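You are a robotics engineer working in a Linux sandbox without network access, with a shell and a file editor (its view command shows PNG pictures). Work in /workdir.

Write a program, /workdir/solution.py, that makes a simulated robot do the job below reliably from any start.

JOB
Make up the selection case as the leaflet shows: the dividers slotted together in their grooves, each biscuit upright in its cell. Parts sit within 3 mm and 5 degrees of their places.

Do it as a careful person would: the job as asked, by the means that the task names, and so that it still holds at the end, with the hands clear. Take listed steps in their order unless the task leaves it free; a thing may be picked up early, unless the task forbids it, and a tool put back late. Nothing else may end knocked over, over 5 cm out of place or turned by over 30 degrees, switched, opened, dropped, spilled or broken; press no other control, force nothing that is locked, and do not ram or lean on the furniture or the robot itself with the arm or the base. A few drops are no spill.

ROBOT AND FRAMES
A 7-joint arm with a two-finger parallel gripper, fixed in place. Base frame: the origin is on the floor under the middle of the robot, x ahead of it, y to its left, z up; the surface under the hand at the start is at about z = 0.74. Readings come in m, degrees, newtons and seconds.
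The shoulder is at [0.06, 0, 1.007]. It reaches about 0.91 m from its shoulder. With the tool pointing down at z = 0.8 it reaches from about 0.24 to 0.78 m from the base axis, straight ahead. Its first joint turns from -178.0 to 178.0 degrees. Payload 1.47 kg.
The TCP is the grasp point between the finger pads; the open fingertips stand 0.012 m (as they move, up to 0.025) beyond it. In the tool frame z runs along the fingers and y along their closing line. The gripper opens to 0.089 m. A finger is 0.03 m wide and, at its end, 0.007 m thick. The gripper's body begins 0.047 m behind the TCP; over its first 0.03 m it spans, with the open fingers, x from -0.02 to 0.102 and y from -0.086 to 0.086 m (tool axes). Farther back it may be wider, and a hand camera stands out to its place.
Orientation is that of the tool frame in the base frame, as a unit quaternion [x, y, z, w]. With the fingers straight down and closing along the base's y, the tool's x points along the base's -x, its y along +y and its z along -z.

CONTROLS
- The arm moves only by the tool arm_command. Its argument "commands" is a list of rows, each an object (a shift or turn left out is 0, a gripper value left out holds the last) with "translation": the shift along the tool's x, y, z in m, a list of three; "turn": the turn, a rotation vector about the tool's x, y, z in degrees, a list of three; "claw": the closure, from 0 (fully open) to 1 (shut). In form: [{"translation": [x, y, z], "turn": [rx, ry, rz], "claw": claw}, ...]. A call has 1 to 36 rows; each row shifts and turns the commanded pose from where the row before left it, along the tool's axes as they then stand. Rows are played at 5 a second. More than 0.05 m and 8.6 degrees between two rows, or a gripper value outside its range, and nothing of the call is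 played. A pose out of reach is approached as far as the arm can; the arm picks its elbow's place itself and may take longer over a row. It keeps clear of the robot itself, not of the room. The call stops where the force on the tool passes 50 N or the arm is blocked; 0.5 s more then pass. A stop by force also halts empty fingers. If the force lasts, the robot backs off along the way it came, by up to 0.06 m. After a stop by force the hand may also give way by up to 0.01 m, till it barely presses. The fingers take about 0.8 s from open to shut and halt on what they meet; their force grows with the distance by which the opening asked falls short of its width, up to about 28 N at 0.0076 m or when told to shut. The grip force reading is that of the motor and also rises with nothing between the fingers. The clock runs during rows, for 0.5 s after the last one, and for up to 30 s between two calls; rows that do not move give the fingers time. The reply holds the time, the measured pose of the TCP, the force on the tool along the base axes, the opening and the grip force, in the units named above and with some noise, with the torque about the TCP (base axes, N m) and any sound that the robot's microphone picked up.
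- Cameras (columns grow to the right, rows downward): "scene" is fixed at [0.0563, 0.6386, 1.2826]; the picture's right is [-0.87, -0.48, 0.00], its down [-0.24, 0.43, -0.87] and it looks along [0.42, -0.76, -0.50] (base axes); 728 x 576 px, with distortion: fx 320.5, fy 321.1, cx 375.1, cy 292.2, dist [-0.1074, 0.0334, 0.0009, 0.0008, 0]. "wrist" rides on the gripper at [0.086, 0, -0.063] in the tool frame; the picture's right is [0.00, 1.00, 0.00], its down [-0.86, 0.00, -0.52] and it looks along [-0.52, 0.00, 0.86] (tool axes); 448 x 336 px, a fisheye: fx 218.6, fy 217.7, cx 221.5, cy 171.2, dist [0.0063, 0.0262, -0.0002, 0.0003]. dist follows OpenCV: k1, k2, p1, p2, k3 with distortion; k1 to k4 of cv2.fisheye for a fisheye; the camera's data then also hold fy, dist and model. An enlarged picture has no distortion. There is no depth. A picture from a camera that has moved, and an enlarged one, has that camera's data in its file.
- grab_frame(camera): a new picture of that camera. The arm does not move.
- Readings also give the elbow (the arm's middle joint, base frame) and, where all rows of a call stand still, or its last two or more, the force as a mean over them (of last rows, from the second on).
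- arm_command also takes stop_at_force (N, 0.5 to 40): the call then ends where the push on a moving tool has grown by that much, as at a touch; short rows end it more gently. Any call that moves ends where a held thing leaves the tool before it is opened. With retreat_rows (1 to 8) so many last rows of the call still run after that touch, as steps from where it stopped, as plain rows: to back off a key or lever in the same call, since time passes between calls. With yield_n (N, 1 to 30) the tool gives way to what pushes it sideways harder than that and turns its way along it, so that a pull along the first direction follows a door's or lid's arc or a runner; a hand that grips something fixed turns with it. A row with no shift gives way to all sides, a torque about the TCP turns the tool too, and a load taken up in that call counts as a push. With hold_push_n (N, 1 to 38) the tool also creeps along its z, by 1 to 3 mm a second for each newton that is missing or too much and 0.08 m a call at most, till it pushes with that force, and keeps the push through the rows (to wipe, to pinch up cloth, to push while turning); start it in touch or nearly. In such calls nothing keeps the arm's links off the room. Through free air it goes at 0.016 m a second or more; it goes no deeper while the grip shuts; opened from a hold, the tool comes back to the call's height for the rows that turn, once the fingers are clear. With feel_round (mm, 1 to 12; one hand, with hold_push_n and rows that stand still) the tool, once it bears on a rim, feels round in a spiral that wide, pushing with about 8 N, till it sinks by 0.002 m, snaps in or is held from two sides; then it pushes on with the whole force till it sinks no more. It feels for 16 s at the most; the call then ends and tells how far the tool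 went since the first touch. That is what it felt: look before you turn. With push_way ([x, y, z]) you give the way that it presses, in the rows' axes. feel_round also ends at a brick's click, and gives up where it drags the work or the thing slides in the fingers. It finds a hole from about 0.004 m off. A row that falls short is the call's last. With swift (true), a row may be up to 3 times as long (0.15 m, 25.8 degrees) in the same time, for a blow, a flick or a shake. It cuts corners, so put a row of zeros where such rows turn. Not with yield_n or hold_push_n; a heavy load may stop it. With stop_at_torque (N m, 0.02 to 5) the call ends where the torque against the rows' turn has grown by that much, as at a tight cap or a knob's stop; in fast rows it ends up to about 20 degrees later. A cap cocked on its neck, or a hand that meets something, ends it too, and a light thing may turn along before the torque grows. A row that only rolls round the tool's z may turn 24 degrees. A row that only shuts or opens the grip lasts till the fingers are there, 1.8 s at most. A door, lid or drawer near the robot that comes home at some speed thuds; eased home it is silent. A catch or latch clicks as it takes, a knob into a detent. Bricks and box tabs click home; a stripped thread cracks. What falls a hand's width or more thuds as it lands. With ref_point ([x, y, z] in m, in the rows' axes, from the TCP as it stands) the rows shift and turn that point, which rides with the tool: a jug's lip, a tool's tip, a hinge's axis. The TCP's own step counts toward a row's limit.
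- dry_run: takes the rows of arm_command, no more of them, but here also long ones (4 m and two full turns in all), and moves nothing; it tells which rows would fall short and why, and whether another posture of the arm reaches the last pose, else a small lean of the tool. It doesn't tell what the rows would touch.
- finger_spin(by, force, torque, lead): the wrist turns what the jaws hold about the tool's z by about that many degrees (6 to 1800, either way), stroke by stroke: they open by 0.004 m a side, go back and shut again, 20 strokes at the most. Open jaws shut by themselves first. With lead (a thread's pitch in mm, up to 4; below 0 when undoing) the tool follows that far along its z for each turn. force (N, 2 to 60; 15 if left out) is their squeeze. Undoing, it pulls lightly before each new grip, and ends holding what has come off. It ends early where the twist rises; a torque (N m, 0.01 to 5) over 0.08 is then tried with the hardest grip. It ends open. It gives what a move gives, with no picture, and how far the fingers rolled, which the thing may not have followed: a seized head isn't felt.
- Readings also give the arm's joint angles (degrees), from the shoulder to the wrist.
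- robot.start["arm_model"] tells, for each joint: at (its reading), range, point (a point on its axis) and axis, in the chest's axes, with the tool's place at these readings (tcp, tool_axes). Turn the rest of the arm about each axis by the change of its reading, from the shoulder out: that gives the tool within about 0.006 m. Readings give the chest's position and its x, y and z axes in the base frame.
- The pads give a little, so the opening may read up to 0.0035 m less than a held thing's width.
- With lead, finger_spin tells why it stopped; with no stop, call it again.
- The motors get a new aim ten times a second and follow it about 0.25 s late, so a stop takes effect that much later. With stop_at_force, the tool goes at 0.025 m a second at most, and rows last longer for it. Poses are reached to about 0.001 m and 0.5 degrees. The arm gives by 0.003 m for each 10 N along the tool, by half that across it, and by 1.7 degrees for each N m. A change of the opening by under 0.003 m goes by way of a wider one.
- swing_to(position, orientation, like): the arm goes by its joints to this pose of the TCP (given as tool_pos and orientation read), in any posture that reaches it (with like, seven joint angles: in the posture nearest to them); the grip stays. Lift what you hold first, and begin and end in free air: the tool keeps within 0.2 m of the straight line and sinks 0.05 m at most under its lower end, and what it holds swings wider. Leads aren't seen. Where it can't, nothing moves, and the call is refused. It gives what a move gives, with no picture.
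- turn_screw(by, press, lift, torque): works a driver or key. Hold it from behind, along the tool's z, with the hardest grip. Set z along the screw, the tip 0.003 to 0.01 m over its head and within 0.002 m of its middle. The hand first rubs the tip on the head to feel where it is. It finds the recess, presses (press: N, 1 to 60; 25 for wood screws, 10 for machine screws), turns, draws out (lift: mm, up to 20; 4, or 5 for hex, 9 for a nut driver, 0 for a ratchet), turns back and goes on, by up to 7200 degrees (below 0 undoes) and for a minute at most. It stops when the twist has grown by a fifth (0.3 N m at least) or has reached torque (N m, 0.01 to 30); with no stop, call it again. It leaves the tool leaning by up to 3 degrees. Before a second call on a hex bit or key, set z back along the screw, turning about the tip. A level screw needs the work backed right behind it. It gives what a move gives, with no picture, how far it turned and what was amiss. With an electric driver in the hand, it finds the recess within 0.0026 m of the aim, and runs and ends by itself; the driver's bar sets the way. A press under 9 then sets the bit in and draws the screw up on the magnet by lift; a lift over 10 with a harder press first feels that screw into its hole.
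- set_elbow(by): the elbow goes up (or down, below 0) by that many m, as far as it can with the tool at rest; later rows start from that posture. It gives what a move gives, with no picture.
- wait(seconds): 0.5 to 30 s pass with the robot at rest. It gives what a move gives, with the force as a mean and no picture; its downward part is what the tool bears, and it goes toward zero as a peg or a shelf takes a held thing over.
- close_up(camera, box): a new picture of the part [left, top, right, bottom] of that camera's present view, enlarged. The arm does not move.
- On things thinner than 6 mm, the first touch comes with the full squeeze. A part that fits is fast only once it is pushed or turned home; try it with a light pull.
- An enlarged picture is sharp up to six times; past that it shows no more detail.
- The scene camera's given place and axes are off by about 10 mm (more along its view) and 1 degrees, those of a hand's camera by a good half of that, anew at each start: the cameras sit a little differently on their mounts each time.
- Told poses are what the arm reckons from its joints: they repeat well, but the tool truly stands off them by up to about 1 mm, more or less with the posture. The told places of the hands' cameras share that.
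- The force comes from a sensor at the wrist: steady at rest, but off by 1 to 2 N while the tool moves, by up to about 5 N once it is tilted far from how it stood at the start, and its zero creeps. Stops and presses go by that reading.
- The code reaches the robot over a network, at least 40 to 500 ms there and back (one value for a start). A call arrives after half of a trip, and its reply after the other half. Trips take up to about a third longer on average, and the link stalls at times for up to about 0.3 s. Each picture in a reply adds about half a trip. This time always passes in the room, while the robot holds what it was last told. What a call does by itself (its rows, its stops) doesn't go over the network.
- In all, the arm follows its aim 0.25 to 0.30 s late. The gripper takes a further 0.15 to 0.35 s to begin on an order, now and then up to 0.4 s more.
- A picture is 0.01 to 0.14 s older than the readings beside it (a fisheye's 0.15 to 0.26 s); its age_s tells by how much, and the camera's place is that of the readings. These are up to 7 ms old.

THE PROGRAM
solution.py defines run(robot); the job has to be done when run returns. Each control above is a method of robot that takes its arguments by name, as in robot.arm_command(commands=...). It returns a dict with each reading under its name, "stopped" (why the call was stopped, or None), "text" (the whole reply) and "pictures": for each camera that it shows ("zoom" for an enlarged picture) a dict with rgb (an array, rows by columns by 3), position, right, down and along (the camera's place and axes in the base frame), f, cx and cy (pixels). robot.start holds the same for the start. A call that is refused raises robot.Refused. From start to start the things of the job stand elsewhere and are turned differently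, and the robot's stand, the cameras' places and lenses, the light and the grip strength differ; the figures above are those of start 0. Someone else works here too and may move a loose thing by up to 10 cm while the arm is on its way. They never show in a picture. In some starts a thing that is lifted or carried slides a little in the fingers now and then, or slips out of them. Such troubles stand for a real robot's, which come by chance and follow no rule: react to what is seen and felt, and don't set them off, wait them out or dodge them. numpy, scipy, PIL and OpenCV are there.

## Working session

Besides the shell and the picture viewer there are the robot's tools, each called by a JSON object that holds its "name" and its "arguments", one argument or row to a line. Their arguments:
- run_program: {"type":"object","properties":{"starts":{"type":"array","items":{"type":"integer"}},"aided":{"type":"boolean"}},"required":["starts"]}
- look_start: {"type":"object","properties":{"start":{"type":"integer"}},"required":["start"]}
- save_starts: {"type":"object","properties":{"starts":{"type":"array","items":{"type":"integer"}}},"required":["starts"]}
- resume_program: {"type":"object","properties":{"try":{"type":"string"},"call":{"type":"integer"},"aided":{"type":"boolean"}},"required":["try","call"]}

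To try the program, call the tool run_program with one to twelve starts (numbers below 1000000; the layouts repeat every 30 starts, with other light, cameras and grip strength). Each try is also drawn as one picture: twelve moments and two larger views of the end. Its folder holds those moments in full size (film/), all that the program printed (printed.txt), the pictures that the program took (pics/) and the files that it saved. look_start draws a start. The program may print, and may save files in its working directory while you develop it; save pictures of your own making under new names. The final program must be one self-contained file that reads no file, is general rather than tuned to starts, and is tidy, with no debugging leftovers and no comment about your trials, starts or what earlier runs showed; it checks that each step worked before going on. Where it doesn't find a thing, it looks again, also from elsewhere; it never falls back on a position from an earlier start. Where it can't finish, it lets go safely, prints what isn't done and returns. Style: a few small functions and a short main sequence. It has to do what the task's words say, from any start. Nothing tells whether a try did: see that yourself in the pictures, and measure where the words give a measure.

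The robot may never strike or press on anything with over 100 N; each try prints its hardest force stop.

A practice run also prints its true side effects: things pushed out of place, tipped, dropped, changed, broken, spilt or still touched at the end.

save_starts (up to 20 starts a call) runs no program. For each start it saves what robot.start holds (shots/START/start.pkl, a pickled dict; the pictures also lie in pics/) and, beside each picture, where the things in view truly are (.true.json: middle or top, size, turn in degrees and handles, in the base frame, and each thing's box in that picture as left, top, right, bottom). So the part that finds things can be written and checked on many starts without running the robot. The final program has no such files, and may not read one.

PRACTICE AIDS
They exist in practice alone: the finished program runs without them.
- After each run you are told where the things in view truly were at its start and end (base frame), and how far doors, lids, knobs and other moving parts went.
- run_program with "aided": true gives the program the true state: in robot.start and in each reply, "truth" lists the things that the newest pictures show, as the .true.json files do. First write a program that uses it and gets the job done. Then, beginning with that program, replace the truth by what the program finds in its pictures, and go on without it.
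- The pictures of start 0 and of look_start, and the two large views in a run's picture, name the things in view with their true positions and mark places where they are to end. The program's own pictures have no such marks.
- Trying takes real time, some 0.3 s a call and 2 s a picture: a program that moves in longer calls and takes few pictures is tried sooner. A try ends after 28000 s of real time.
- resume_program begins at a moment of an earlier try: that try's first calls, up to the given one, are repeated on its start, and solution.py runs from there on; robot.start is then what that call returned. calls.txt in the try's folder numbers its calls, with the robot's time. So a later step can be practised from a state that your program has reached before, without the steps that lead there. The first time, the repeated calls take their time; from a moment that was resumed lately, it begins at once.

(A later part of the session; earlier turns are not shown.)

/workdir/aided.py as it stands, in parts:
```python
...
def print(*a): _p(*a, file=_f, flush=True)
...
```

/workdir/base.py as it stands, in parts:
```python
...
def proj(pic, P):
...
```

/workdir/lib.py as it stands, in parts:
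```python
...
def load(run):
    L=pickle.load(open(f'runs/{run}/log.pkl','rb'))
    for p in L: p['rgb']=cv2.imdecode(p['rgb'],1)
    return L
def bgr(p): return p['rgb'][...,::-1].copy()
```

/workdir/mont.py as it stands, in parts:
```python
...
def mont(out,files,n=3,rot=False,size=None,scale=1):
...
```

```bash
cd /workdir && ls && cat aided.py && cat lib.py && cat base.py && cat geo.py && cat mont.py
```

```text
aided.py
base.py
g2.py
geo.py
lib.py
mont.py
pics
runs
scoop_test.py
shots
solution.py
start0
tab.py
import numpy as np, cv2, pickle
from scipy.spatial.transform import Rotation as Rot
np.set_printoptions(suppress=True, linewidth=200, precision=4)
FLIP = np.diag([1.0, -1.0, -1.0]); SH = np.array([0.06, 0, 1.007]); UP = np.array([0, 0, 1.0, 0, 0, 0])
def rot(p): return Rot.from_euler('ZXY', [p[3], p[5], -p[4]], degrees=True).as_matrix() @ FLIP
def wrap(a, m=360): return (a + m / 2) % m - m / 2
def unit(a): return np.array([np.cos(np.radians(a)), np.sin(np.radians(a)), 0])
def slack(p):
    z = rot(p)[:, 2]; d = p[:3] - 0.2468 * z - SH; a = d @ z
    return 0.6488 - np.hypot(a, np.linalg.norm(d - a * z) - 0.076)
def az(p): return np.degrees(np.arctan2(p[1], p[0] - 0.06))
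def at(G, reach, h, lean=0, roll=0):
    p = np.r_[G, wrap(h), lean, roll]; p[:3] -= reach * rot(p)[:, 2]; return p
def proj(pic, P):
    P = np.atleast_2d(P) - pic['position']
    X = np.stack([P @ pic['right'], P @ pic['down'], P @ pic['along']], 1)
    r = np.hypot(X[:, 0], X[:, 1]) + 1e-12; th = np.arctan2(r, X[:, 2]); k = pic['dist']
    d = th * (1 + k[0] * th**2 + k[1] * th**4 + k[2] * th**6 + k[3] * th**8) / r
    return np.stack([pic['cx'] + pic['f'] * X[:, 0] * d, pic['cy'] + pic['fy'] * X[:, 1] * d], 1)
_f = open('trace.txt', 'w'); _p = print
def print(*a): _p(*a, file=_f, flush=True)
class Lost(Exception): pass
class Arm:
    def __init__(s, robot): s.r = robot; s.last = robot.start; s.log = []; s.truth = []
    @property
    def pose(s):
        e = Rot.from_matrix(Rot.from_quat(s.last['orientation']).as_matrix() @ FLIP).as_euler('ZXY', degrees=True)
        return np.r_[s.last['tool_pos'], e[0], -e[2], e[1]]
    def move(s, *goals, step=0.04, width=None, **k):
        way = [s.pose]
        for g in goals:
            d = g - way[-1]; n = int(max(np.linalg.norm(d[:3]) / step, np.linalg.norm(d[3:]) / 7.5)) + 1
            way += list(np.linspace(way[-1], g, n + 1)[1:])
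        rows = [{'translation': (rot(a).T @ (b - a)[:3]).tolist(), 'turn': Rot.from_matrix(rot(a).T @ rot(b)).as_rotvec(degrees=True).tolist()} for a, b in zip(way, way[1:])] + [{}] * 2
        if width is not None: rows[0]['claw'] = 1 - width / 0.089
        for i in range(0, len(rows), 36):
            s.last = s.r.arm_command(commands=rows[i:i + 36], **k)
            if 'sound' in s.last['text'] or 'thud' in s.last['text']: print('SOUND', s.last['text'][-200:])
            if s.last['stopped']:
                if 'as was asked' not in s.last['stopped']:
                    print('STOP', s.last['time_s'], s.last['stopped'], s.pose, s.last['gripper_width'], s.last['grasp_force']); raise Lost()
                return True
    def settle(s, g):
        e = []
        for i in range(2):
            s.move(g if i == 0 else g + 0.5 * d, step=0.02); d = s.pose - g; e.append(round(np.linalg.norm(d[:3]) * 1e3, 1))
            if np.abs(d[:3]).max() < 0.0006 and np.abs(d[3:]).max() < 0.2: break
        return np.array(e)
    def grip(s, w):
        s.last = s.r.arm_command(commands=[{'claw': 1 - w / 0.089}]); return s.last['gripper_width'], s.last['grasp_force']
    def look(s, tag, P=None):
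        if P is None: r = s.r.grab_frame(camera='wrist'); p = r['pictures']['wrist']; s.truth = r['truth']
        else:
            w = s.r.start['pictures']['wrist']; R0 = Rot.from_quat(s.r.start['orientation']).as_matrix(); R = rot(s.pose) @ R0.T
            uv = proj(dict(w, position=s.pose[:3] + R @ (w['position'] - s.r.start['tool_pos']), **{k: R @ w[k] for k in ('right', 'down', 'along')}), P)
            box = np.clip(np.r_[uv.min(0) - 20, uv.max(0) + 20], 0, [448, 336, 448, 336])
            r = s.r.close_up(camera='wrist', box=box.astype(int).tolist()); p = r['pictures']['zoom']; p['box'] = box
        s.log.append(dict(p, rgb=cv2.imencode('.png', p['rgb'])[1], tag=tag, pose=s.pose, width=s.last['gripper_width'], truth=r.get('truth'), time=s.last['time_s'], joints=s.last['joint angles']))
    def near(s, name, p):
        return min((t for t in s.truth if t['name'] == name), key=lambda t: np.linalg.norm(np.array(t['centre'][:2]) - p[:2]))
    def travel(s, g, **k):
        a = s.pose; z = max(a[2], g[2], 0.825); a[2] = z; b = g.copy(); b[2] = z
        x = min(a[0], b[0], 0.62); m1 = a.copy(); m2 = b.copy(); m1[0] = m2[0] = x
        s.move(*([a, m1, m2, b, g] if max(a[0], b[0]) > 0.65 else [a, b, g]), **k)
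    def inhand(s, name):
        t = s.near(name, s.pose); return (rot(s.pose).T @ (t['centre'] - s.pose[:3]) * 1e3).round(1), 'tilt', t['tilt'], 'yaw', round(wrap(t['yaw'] - s.pose[3], 180)), s.last['gripper_width'], s.last['grasp_force']
def cost(p): return abs(p[4]) + 6 * abs(p[5]) + 0.02 * abs(abs(p[3]) - 90) + 1e4 * max(0, 0.006 - min(slack(p), slack(p + 0.045 * UP))) + 1e3 * (abs(p[3] - az(p)) > 140)
def corners(C): return np.array([C['centre'] + 0.1414 * unit(C['yaw'] + 45 + 90 * k) + [0, 0, 0.015] for k in range(4)])
def ball(c, r): return c + r * np.r_[np.eye(3), -np.eye(3)]
def survey(a):
    T = []
    for y in (-0.17, 0.11, 0.40):
        a.travel(np.array([0.6, y, 1.02, 90, 15, 0]), width=0.089); a.look('survey')
        T += [t for t in a.truth if not any(t['centre'] == u['centre'] for u in T)]
    return T
def run(robot):
    a = Arm(robot)
    try: job(a, robot)
    finally: pickle.dump(a.log, open('log.pkl', 'wb'))
def job(a, robot):
    a.last = robot.swing_to(position=[0.5, -0.1, 1.02], orientation=Rot.from_matrix(rot([0, 0, 0, 90, 0, 0])).as_quat().tolist(), like=[-12, 0, 0, 105, 0, 70, -102])
    T = survey(a); C = [t for t in T if t['name'] == 'selection case'][0]
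    print([t for t in T if 'leaflet' in t['name']])
    for h, z in ((90, 0.92), (0, 0.97), (-90, 0.90)):
        g = min((np.r_[np.array(C['centre'][:2]) - [dx, 0], z, h, l, 0] for l in range(0, 30, 5) for dx in (0, 0.03, 0.06)), key=cost)
        a.move(g, width=0.089 if h else 0.0); a.look('cal'); a.look('calz', corners(C))
        if h >= 0: a.look('fing', a.pose[:3] + np.array([[0.015, y, z] for y in (-1, 1) for z in (-0.015, 0.025)]) * [1, a.last['gripper_width'] / 2 + 0.012, 1] @ rot(a.pose).T)
    def find(name, t, plan, width):
        for i in range(4):
            g = plan(t); a.travel(g + 0.04 * UP, width=width); a.look('hover ' + name); n = a.near(name, np.array(t['centre']))
            moved = np.linalg.norm(np.array(n['centre']) - t['centre']); t = n
            if moved < 0.003: return t, plan(t)
            print('MOVED', name, moved, a.last['time_s'], t['centre'])
    def carry(name, place):
        nonlocal C
        for i in range(4):
            a.travel(place(C) + 0.04 * UP); a.look('carry ' + name); n = a.near('selection case', a.pose); print('  carried', *a.inhand(name))
            moved = np.linalg.norm(np.array(n['centre']) - C['centre']); C = n
            if moved < 0.004: return place(C)
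            print('MOVED case', moved, a.last['time_s'])
    def lost(name):
        a.r.wait(seconds=1); a.travel(g + 0.1 * UP, width=0.089); a.look('lost'); print('LOST', [(t['centre'], t['yaw'], t['tilt'], t['foot_top_z']) for t in a.truth if t['name'] == name])
    for name, turn, side in (('cream divider', 0, 1), ('cream divider', 0, -1), ('black divider', 90, 1), ('black divider', 90, -1)):
        try:
            t = [t for t in T if t['name'] == name][0]; T.remove(t)
            put = lambda C, l: min((at(np.r_[C['centre'][:2], 0.764] + side * 0.031 * unit(C['yaw'] + turn + 90), 0.016 if l else 0.012, C['yaw'] + turn + f, l) for f in (0, 180)), key=cost)
            t, g = find(name, t, lambda t: min((at(np.r_[t['centre'][:2], 0.766], 0.016 if l else 0.012, t['yaw'] + f, l, r) for f in (0, 180) for l in range(0, 36, 5) for r in (0, -3, 3)), key=lambda p: cost(p) + cost(put(C, p[4]))), 0.026)
            a.look('hoverz ' + name, np.array([t['centre'] + e * 0.1 * unit(t['yaw']) for e in (-1, 1)]))
            a.move(g + 0.02 * UP); e = a.settle(g); print(name, g, round(slack(g), 3), e, a.grip(0), a.last['time_s'])
            a.move(g + 0.02 * UP, step=0.01)
            p = carry(name, lambda C: put(C, g[4])); a.look('carryz ' + name, corners(C))
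            e = a.settle(p + 0.028 * UP); a.move(p - 0.002 * UP, step=0.003, stop_at_force=5); print('  down', e, (a.pose - p)[:3] * 1e3, a.last['ft_force'])
            a.grip(0.02); a.move(p + 0.045 * UP, step=0.02); pass
        except Lost: lost(name)
    for name, i, j in (('lemon round', 0, 0), ('jam drop', -1, 0), ('jam drop', 1, 0), ('chocolate cup', 0, 1), ('chocolate cup', 0, -1), ('pistachio macaron', -1, 1), ('pistachio macaron', 1, -1), ('iced gem', 1, 1), ('iced gem', -1, -1)):
        try:
            t = [t for t in T if t['name'] == name][0]; T.remove(t)
            cell = lambda C: np.r_[C['centre'][:2], 0.746] + 0.062 * (i * unit(C['yaw']) + j * unit(C['yaw'] + 90))
            put = lambda C, l: min((at(cell(C) + [0, 0, 0.018], 0.0237, C['yaw'] + f, l) for f in (0, 90, 180, 270)), key=cost)
            for k in range(2):
                t, g = find(name, t, lambda t: min((at(np.r_[t['centre'][:2], t['foot_top_z'][0] + 0.0155], 0.0237 if l <= 20 else 0.017, h, l) for h in range(-130, 131, 10) for l in range(0, 56, 5)), key=lambda p: cost(p) + cost(put(C, min(p[4], 20)))), 0.056)
                a.look('hoverz ' + name, ball(t['centre'], 0.025))
                a.move(g, step=0.02); print(name, g, round(slack(g), 3), a.grip(0.034), a.last['time_s'])
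                if g[4] <= 20: break
                q = g.copy(); q[:2] = max(([x, y] for x in np.arange(0.55, 0.7, 0.01) for y in np.arange(-0.05, 0.051, 0.01) + [u for u in T if u['name'] == 'baking tray'][0]['centre'][1]), key=lambda p: min(np.hypot(*(np.array(u['centre'][:2]) - p)) for u in T if u['size'][0] < 0.05)); q[2] = max(q[2], 0.772)
                a.move(g + 0.04 * UP, q + 0.04 * UP); a.move(q - 0.005 * UP, step=0.003, stop_at_force=3); a.grip(0.056); a.move(q + 0.04 * UP); a.look('staged'); t = a.near(name, q); print('  staged', t)
            p = carry(name, lambda C: put(C, g[4])); a.look('carryz ' + name, ball(a.pose[:3] + 0.02 * rot(a.pose)[:, 2], 0.025))
            e = a.settle(p + 0.028 * UP); a.move(p + 0.0005 * UP, step=0.003, stop_at_force=3); print('  down', e, (a.pose - p)[:3] * 1e3, a.last['ft_force'])
            a.grip(0.0425); a.move(p + 0.045 * UP, step=0.02); pass
        except Lost: lost(name)
    a.travel(np.r_[min(C['centre'][0], 0.68), C['centre'][1], 0.92, 90, 15, 0], width=0.089); a.look('end'); a.look('endz', corners(C))
    C = a.near('selection case', a.pose)
    for t in a.truth:
        d = np.array(t['centre']) - C['centre']; print('END', t['name'], (np.array([d @ unit(C['yaw']), d @ unit(C['yaw'] + 90), d[2]]) * 1e3).round(1), t['tilt'])
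import pickle,cv2,numpy as np,glob
from mont import mont
def load(run):
    L=pickle.load(open(f'runs/{run}/log.pkl','rb'))
    for p in L: p['rgb']=cv2.imdecode(p['rgb'],1)
    return L
def bgr(p): return p['rgb'][...,::-1].copy()
import numpy as np, cv2, pickle, time
np.set_printoptions(suppress=True, linewidth=200)
from scipy.spatial.transform import Rotation as Rot
DOWN = np.diag([-1.0, 1.0, -1.0])
def ori(yaw=0, pitch=0):
    return Rot.from_euler('z', yaw, degrees=True).as_matrix() @ Rot.from_euler('y', -pitch, degrees=True).as_matrix() @ DOWN
class Arm:
    loud = False
    def __init__(s, robot):
        s.r = robot; s.last = robot.start; s.sync()
    def sync(s):
        s.p = np.array(s.last['tool_pos']); s.R = Rot.from_quat(s.last['orientation']).as_matrix()
    def rows(s, p, R, step=0.04, claw=None):
        p = np.array(p, float)
        rv = Rot.from_matrix(s.R.T @ R).as_rotvec()
        n = int(max(1, np.ceil(np.linalg.norm(p - s.p) / step), np.ceil(np.degrees(np.linalg.norm(rv)) / 8)))
        out = []
        for i in range(n):
            Ri = s.R @ Rot.from_rotvec(rv * i / n).as_matrix()
            row = {'translation': (Ri.T @ (p - s.p) / n).tolist(), 'turn': np.degrees(rv / n).tolist()}
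            if claw is not None: row['claw'] = claw
            out.append(row)
        s.p, s.R = p, R
        return out
    def go(s, p, R=None, step=0.04, claw=None, rest=2, **k):
        R = s.R if R is None else R
        if np.linalg.norm(s.p - s.last['tool_pos']) > 0.004: s.sync()
        rows = s.rows(p, R, step, claw) + [{}] * rest
        for i in range(0, len(rows), 36):
            s.last = s.r.arm_command(commands=rows[i:i + 36], **k)
        Rm = Rot.from_quat(s.last['orientation']).as_matrix()
        if s.loud: print('go', np.round(p, 4), 'err mm', np.round((np.array(s.last['tool_pos']) - p) * 1e3, 1), 'deg', np.round(Rot.from_matrix(Rm @ R.T).as_rotvec(degrees=True), 2), s.last['stopped'], 'F', s.last['ft_force'], 'w', s.last['gripper_width'], s.last['grasp_force'], s.last['joint angles'], 't', s.last['time_s'])
        return s.last
def proj(pic, P):
    P = np.atleast_2d(P) - pic['position']
    X = np.stack([P @ pic['right'], P @ pic['down'], P @ pic['along']], 1)
    if pic.get('model') == 'fisheye':
        r = np.hypot(X[:, 0], X[:, 1]) + 1e-12; th = np.arctan2(r, X[:, 2]); k = pic['dist']
        d = th * (1 + k[0] * th**2 + k[1] * th**4 + k[2] * th**6 + k[3] * th**8) / r
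    else:
        d = 1 / X[:, 2]
        if 'dist' in pic:
            r2 = (X[:, 0]**2 + X[:, 1]**2) * d * d; d = d * (1 + pic['dist'][0] * r2 + pic['dist'][1] * r2**2)
    return np.stack([pic['cx'] + pic['f'] * X[:, 0] * d, pic['cy'] + pic.get('fy', pic['f']) * X[:, 1] * d], 1)
class Cam:
    def __init__(s, robot, arm):
        s.r, s.a, s.log = robot, arm, []
        p = robot.start['pictures']['wrist']; s.w = p; s.sc = robot.start['pictures']['scene']
        R = Rot.from_quat(robot.start['orientation']).as_matrix()
        s.t = R.T @ (p['position'] - robot.start['tool_pos']); s.ax = [R.T @ p[k] for k in ('right', 'down', 'along')]
    def now(s):
        R = Rot.from_quat(s.a.last['orientation']).as_matrix()
        return dict(s.w, position=s.a.last['tool_pos'] + R @ s.t, right=R @ s.ax[0], down=R @ s.ax[1], along=R @ s.ax[2])
    def zoom(s, P, half, cam='wrist', tag=''):
        c = s.now() if cam == 'wrist' else s.sc
        H, W = c['rgb'].shape[:2]
        u, v = proj(c, P)[0]; u = np.clip(u, half, W - half); v = np.clip(v, half, H - half)
        r = s.r.close_up(camera=cam, box=[int(u - half), int(v - half), int(u + half), int(v + half)])
        p = r['pictures']['zoom']; p['tag'] = tag; p['cam'] = cam; p['read'] = {k: v for k, v in s.a.last.items() if k not in ('pictures', 'truth')}; s.log.append(p); return p
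    def grab(s, tag=''):
        p = s.r.grab_frame(camera='wrist')['pictures']['wrist']; p['tag'] = tag; p['cam'] = 'wrist'; p['read'] = {k: v for k, v in s.a.last.items() if k not in ('pictures', 'truth')}; s.log.append(p); return p
    def save(s):
        pickle.dump(s.log, open('log.pkl', 'wb'))
from base import *
from scipy.optimize import least_squares
from scipy.ndimage import map_coordinates, gaussian_filter1d
from mont import mont
L=pickle.load(open('runs/004_start4/log.pkl','rb')); L3=[r['pictures'].get('zoom') for r in pickle.load(open('runs/003_start4/log.pkl','rb'))][1:6]
L5=pickle.load(open('runs/005_start4/log.pkl','rb'))
def cor(p,c):
    A=np.stack([p['right'],p['down'],p['along']],1); B=A@Rot.from_rotvec(c[3:6]).as_matrix()
    return dict(p,position=p['position']+A@c[:3],right=B[:,0],down=B[:,1],along=B[:,2],f=p['f']*(1+c[6]),fy=p.get('fy',p['f'])*(1+c[6]))
def edges(x,p):
    R=Rot.from_euler('z',x[2]).as_matrix(); C=np.array([x[0],x[1],0.74]); P=[];T=[]
    for k in range(4):
        n=R@[np.cos(k*np.pi/2),np.sin(k*np.pi/2),0]; t=np.array([-n[1],n[0],0])
        z=0.03 if (p['position']-C)@n<0.1 else 0
        for s in np.linspace(-0.095,0.095,60): P.append(C+0.1*n+s*t+[0,0,z]);T.append(t)
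    return np.array(P),np.array(T)
pics=[L[1],L[3],L[4],L[5],L[7],L3[0],L3[1],L3[2],L5[0],L5[1]]
x=np.r_[0.583,0.085,np.radians(-89),np.zeros(7)]
for rng in (0.008,0.004,0.002,0.001):
    obs=[]
    for p in pics:
        q=cor(p,x[3:]); P,T=edges(x,p); uv=proj(q,P); t=proj(q,P+1e-4*T)-uv; t/=np.linalg.norm(t,axis=1)[:,None]; n=np.c_[-t[:,1],t[:,0]]
        d=(P-q['position'])@q['along']; ok=(d>0.02)&(uv.min(1)>8)&(uv.max(1)<440)
        r=max(4,rng*q['f']/np.median(d[ok])); s=np.arange(-r,r,0.25)
        im=p['rgb'].astype(float); F=im[...,0]-im[...,2]
        S=uv[:,None]+s[None,:,None]*n[:,None]; g=-gaussian_filter1d(map_coordinates(F,[S[...,1],S[...,0]],order=1,mode='nearest'),5,axis=1,order=1)
        k=g.argmax(1); ok&=g.max(1)>1.5
        obs.append((ok,(uv+s[k][:,None]*n)[ok],n[ok],d[ok]/q['f']*1e3))
    def res(x,sp=False):
        o=[((proj(cor(p,x[3:]),edges(x,p)[0][ok])-e)*n).sum(1)*w for p,(ok,e,n,w) in zip(pics,obs)]
        return o if sp else np.r_[np.concatenate(o),x[9]*100]
    x=least_squares(res,x,loss='soft_l1',f_scale=0.2,x_scale=1e-3).x
print(x.round(5),np.degrees(x[[2,6,7,8]]),[(len(r),np.abs(r).mean().round(2)) for r in res(x,True)])
c=x[3:]; C=np.array([x[0],x[1],0.74]); R=Rot.from_euler('z',x[2]+np.pi/2).as_matrix()
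def plane(p,O,U,V,ur,vr,n=560):
    sc=n/(ur[1]-ur[0]); u,v=np.meshgrid(ur[0]+np.arange(n)/sc,vr[1]-np.arange(int((vr[1]-vr[0])*sc))/sc)
    uv=proj(cor(p,c),O+1e-3*(u.reshape(-1,1)*U+v.reshape(-1,1)*V)).reshape(*u.shape,2).astype('f')
    im=cv2.remap(p['rgb'][...,::-1].copy(),uv[...,0],uv[...,1],1); im=(255*(im/255)**0.6).astype('uint8'); o=im.copy()
    st=5 if ur[1]-ur[0]<90 else 20
    for a in range(-200,200,st):
        cv2.line(o,(int((a-ur[0])*sc),0),(int((a-ur[0])*sc),999),(255,0,0)); cv2.line(o,(0,int((vr[1]-a)*sc)),(999,int((vr[1]-a)*sc)),(255,0,0))
    im=cv2.addWeighted(im,.7,o,.3,0)
    for a in range(-200,200,st):
        cv2.putText(im,str(a),(int((a-ur[0])*sc),12),0,.4,(0,255,255)); cv2.putText(im,str(a),(0,int((vr[1]-a)*sc)),0,.4,(0,255,255))
    return im
X,Y,Z=R.T
D=np.array([0.523,0.304,0.74]); n=np.array([np.cos(np.radians(30)),.5,0]); u=np.array([-n[1],n[0],0])
def tool(p): return np.array(p['read']['tool_pos']),Rot.from_quat(p['read']['orientation']).as_matrix()
t0,R0=tool(L5[0]); t1,R1=tool(L5[9])
o=[plane(L[3],C+0.09*X,Y,Z,(10,50),(0,35)),plane(L[7],C+0.03*Z,Y,X,(10,50),(-110,-75)),plane(L[4],C+0.03*Z,Y,X,(70,110),(75,110)),
plane(L[10],D-0.002*n,u,Z,(10,50),(0,35)),plane(L[11],D-0.002*n,u,Z,(60,100),(0,35)),plane(L[9],D-0.002*n,u,Z,(-100,100),(-60,100)),
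plane(L5[0],t0+0.015*R0[:,0],R0[:,1],-R0[:,2],(-25,25),(-30,14)),plane(L5[9],t1+0.015*R1[:,0],R1[:,1],-R1[:,2],(-35,35),(-40,20)),plane(L5[7],np.array([0.4,-0.012,0.74]),ori(70)[:,1],Z,(-25,25),(-8,36))]
mont('pics/m.png',o)
import cv2,sys,numpy as np
def mont(out,files,n=3,rot=False,size=None,scale=1):
    ims=[cv2.imread(f) if isinstance(f,str) else f for f in files]
    if rot: ims=[i[::-1,::-1] for i in ims]
    h=max(i.shape[0] for i in ims); w=max(i.shape[1] for i in ims)
    ims=[cv2.copyMakeBorder(i,0,h-i.shape[0]+2,0,w-i.shape[1]+2,cv2.BORDER_CONSTANT) for i in ims]
    while len(ims)%n: ims.append(ims[0]*0)
    m=np.vstack([np.hstack(ims[i:i+n]) for i in range(0,len(ims),n)])
    if scale!=1: m=cv2.resize(m,None,fx=scale,fy=scale,interpolation=cv2.INTER_CUBIC if scale>1 else cv2.INTER_AREA)
    cv2.imwrite(out,m)
if __name__=='__main__':
    mont('pics/m.png',sys.argv[4:],int(sys.argv[1]),int(sys.argv[2]),scale=float(sys.argv[3]))
```

View /workdir/start0/pics/000_scene.png

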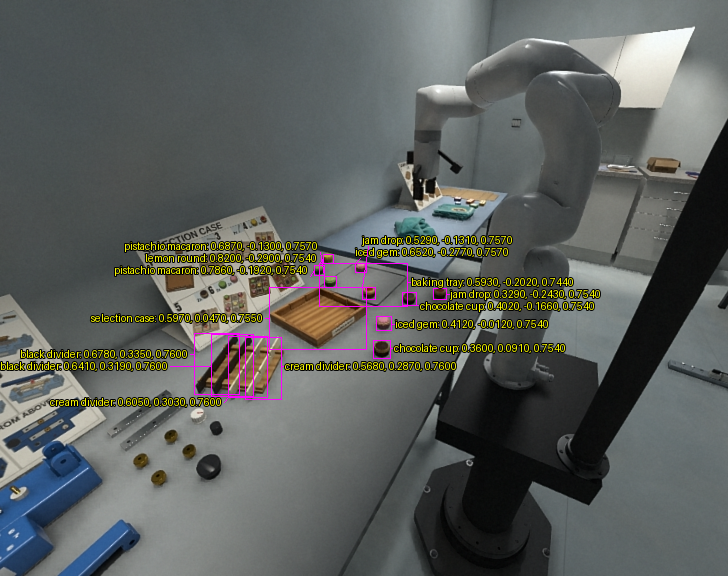

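```bash
cd /workdir && cat > data.py <<'E'
import pickle, os, numpy as np, cv2
from lib import *
RUNS=['010_start0','010_start1','010_start2','010_start3','007_start34','010_start5','010_start6','010_start7','010_start8','010_start9','008_start10','008_start11','010_start13','008_start14','010_start15','008_start16','010_start17','008_start18','008_start19']
E
python3 - <<'E'
import sys; sys.path.insert(0,'/workdir')
from data import *
from base import proj
L=load(RUNS[0]); print([p['tag'] for p in L]); print({k:v for k,v in L[0].items() if k not in('rgb','truth')}); print(L[0]['truth'][0])
def ortho(p,z=0.757,s=0.002):
    X,Y=np.meshgrid(np.arange(1.0,0.25,-s),np.arange(0.66,-0.46,-s),indexing='ij')
    P=np.c_[X.ravel(),Y.ravel(),np.full(X.size,z)]; uv=proj(p,P).reshape(*X.shape,2).astype('f')
    d=np.linalg.norm(P-p['position'],axis=1).reshape(X.shape); ok=(uv[...,0]>0)&(uv[...,0]<447)&(uv[...,1]>0)&(uv[...,1]<335)
    return cv2.remap(bgr(p),uv[...,0],uv[...,1],1),np.where(ok,d,9)
S=[p for p in L if p['tag']=='survey']
mont('pics/m.png',[bgr(p) for p in S]+[ortho(p)[0] for p in S],3)
E
```

```text
['survey', 'survey', 'survey', 'cal', 'calz', 'fing', 'cal', 'calz', 'fing', 'cal', 'calz', 'hover cream divider', 'hoverz cream divider', 'carry cream divider', 'carryz cream divider', 'hover cream divider', 'hoverz cream divider', 'carry cream divider', 'carryz cream divider', 'hover black divider', 'hoverz black divider', 'carry black divider', 'carryz black divider', 'hover black divider', 'hoverz black divider', 'carry black divider', 'carryz black divider', 'hover lemon round', 'hoverz lemon round', 'staged', 'hover lemon round', 'hoverz lemon round', 'carry lemon round', 'carryz lemon round', 'hover jam drop', 'hoverz jam drop', 'carry jam drop', 'carryz jam drop',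 'hover jam drop', 'hoverz jam drop', 'carry jam drop', 'carryz jam drop', 'hover chocolate cup', 'hoverz chocolate cup', 'carry chocolate cup', 'carryz chocolate cup', 'hover chocolate cup', 'hoverz chocolate cup', 'carry chocolate cup', 'carryz chocolate cup', 'hover pistachio macaron', 'hoverz pistachio macaron', 'carry pistachio macaron', 'carryz pistachio macaron', 'hover pistachio macaron', 'hoverz pistachio macaron', 'carry pistachio macaron', 'carryz pistachio macaron', 'hover iced gem', 'hoverz iced gem', 'carry iced gem', 'carryz iced gem', 'hover iced gem', 'hoverz iced gem', 'carry iced gem', 'carryz iced gem', 'end', 'endz']
{'position': array([ 0.5999, -0.1034,  1.1044]), 'right': array([1.    , 0.0014, 0.0011]), 'down': array([ 0.001 , -0.9608,  0.2771]), 'along': array([ 0.0014, -0.2771, -0.9608]), 'f': 218.6, 'cx': 221.5, 'cy': 171.2, 'fy': 217.7, 'dist': array([ 0.0063,  0.0262, -0.0002,  0.0003]), 'model': 'fisheye', 'age_s': 0.173, 'tag': 'survey', 'pose': array([ 0.5995    , -0.1706    ,  1.0199    , 90.06969451, 15.02335074, -0.09086597]), 'width': 0.089, 'time': 7.9, 'joints': [-19.2, 22.8, -5.5, 78.4, 15.9, 85.4, -116.7]}
{'name': 'selection case', 'centre': [0.597, 0.047, 0.755], 'size': [0.2, 0.2, 0.03], 'yaw': -98.0, 'tilt': 0, 'foot_top_z': [0.74, 0.77]}
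```

View /workdir/pics/m.png

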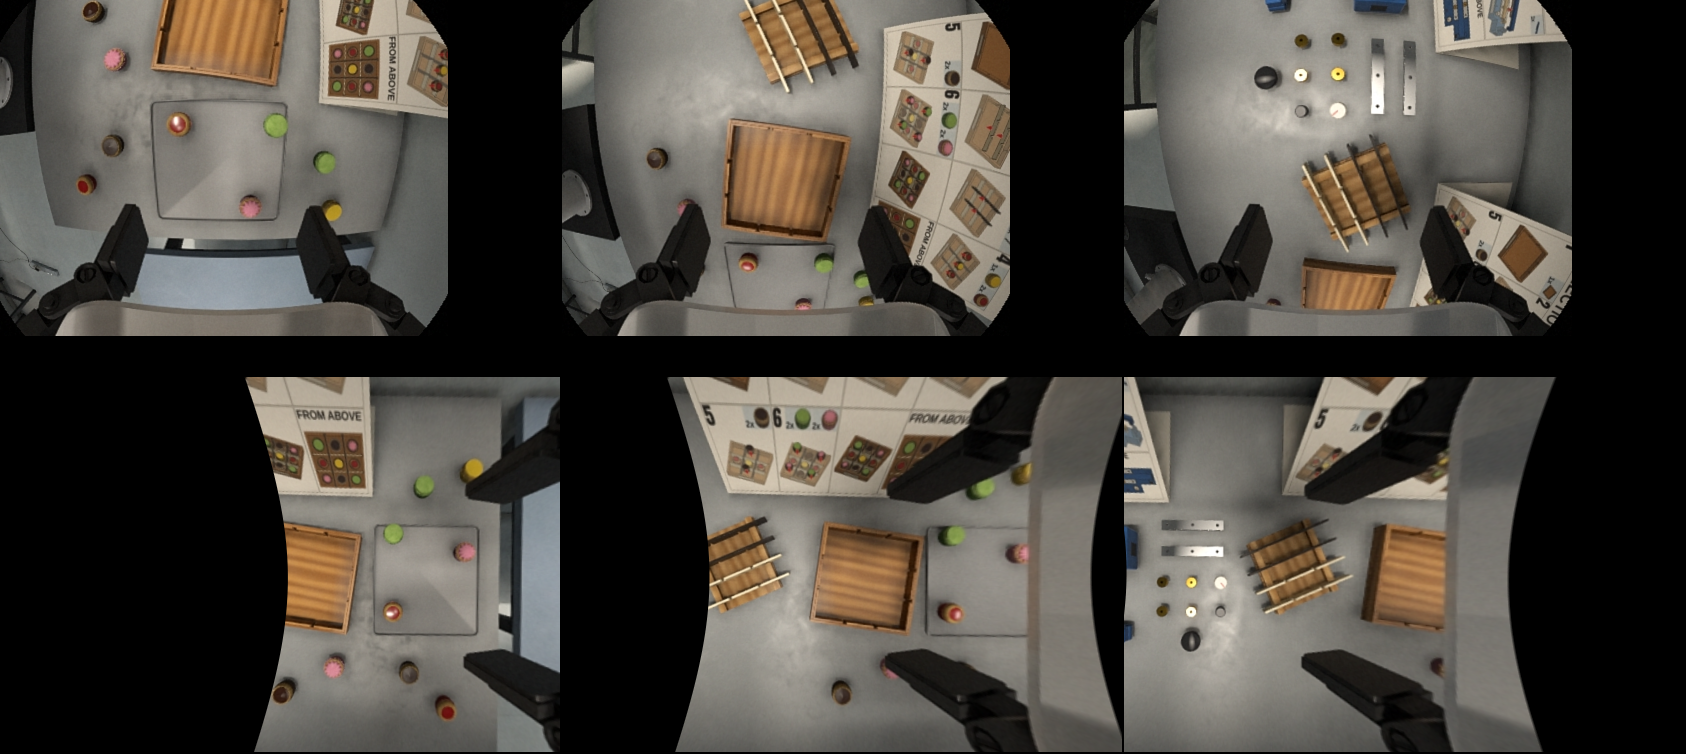

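```bash
cd /workdir && python3 - <<'E'
from data import *
from base import proj
import pickle
SV={}
def ortho(p,z=0.757,s=0.0025):
    X,Y=np.meshgrid(np.arange(1.0,0.22,-s),np.arange(0.66,-0.46,-s),indexing='ij')
    P=np.c_[X.ravel(),Y.ravel(),np.full(X.size,z)]; uv=proj(p,P).reshape(*X.shape,2).astype('f')
    d=np.linalg.norm(P-p['position'],axis=1).reshape(X.shape); u,v=uv[...,0],uv[...,1]; ok=(u>0)&(u<447)&(v>0)&((v<200)|((abs(u-222)<70)&(v<295)))
    return cv2.remap(bgr(p),uv[...,0],uv[...,1],1),np.where(ok,d,9)
o=[]
for r in RUNS:
    L=load(r); S=[p for p in L if p['tag']=='survey']; SV[r]=S
    a=[ortho(p) for p in S]; k=np.argmin([d for _,d in a],0); m=np.choose(k[...,None],[i for i,_ in a]); cv2.putText(m,r[9:],(5,20),0,.6,(0,255,255)); o.append(m)
pickle.dump(SV,open('sv.pkl','wb'))
mont('pics/m.png',o,4)
E
```

```text
(no output)
```

View /workdir/pics/m.png

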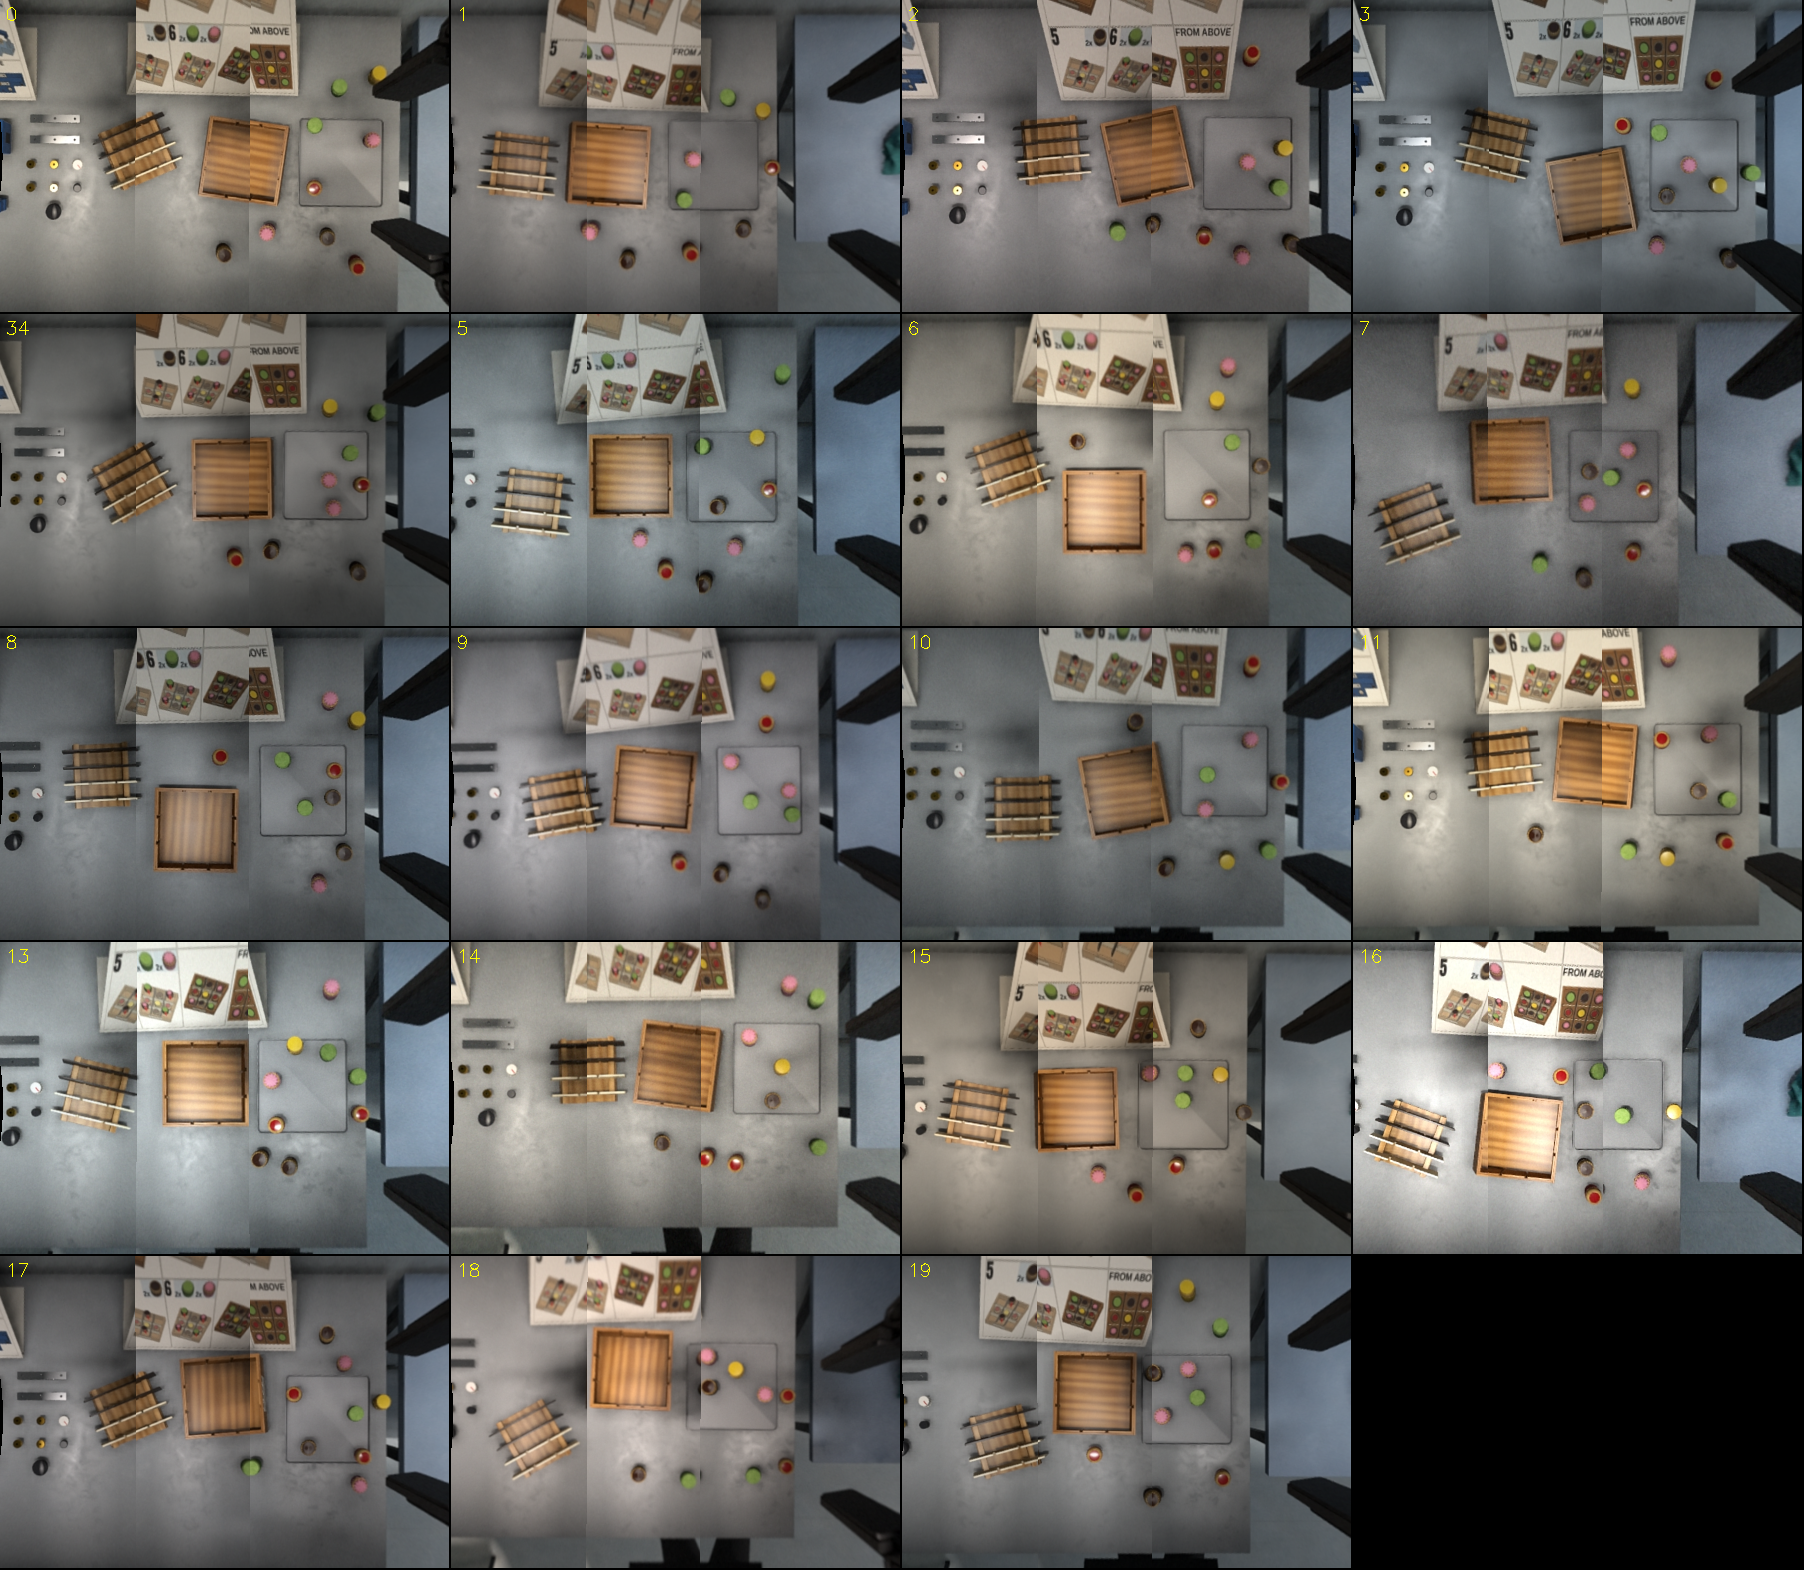

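```bash
cd /workdir && python3 - <<'E'
from data import *
L=load('010_start7')
def f(t,k=0): return bgr([p for p in L if p['tag']==t][k])
mont('pics/m.png',[f('calz',0),f('calz',1),f('calz',2),f('fing',0),f('fing',1),f('hover cream divider'),f('hoverz cream divider'),f('carry cream divider'),f('carryz cream divider'),f('hoverz black divider'),f('carryz black divider',1),f('hover chocolate cup'),f('hoverz chocolate cup'),f('carry chocolate cup'),f('carryz chocolate cup'),f('hoverz iced gem'),f('carry iced gem',1),f('carryz iced gem'),f('end'),f('endz')],5,scale=0.8)
E
```

```text
Traceback (most recent call last):
  File "<stdin>", line 4, in <module>
  File "<stdin>", line 3, in f
IndexError: list index out of range
```

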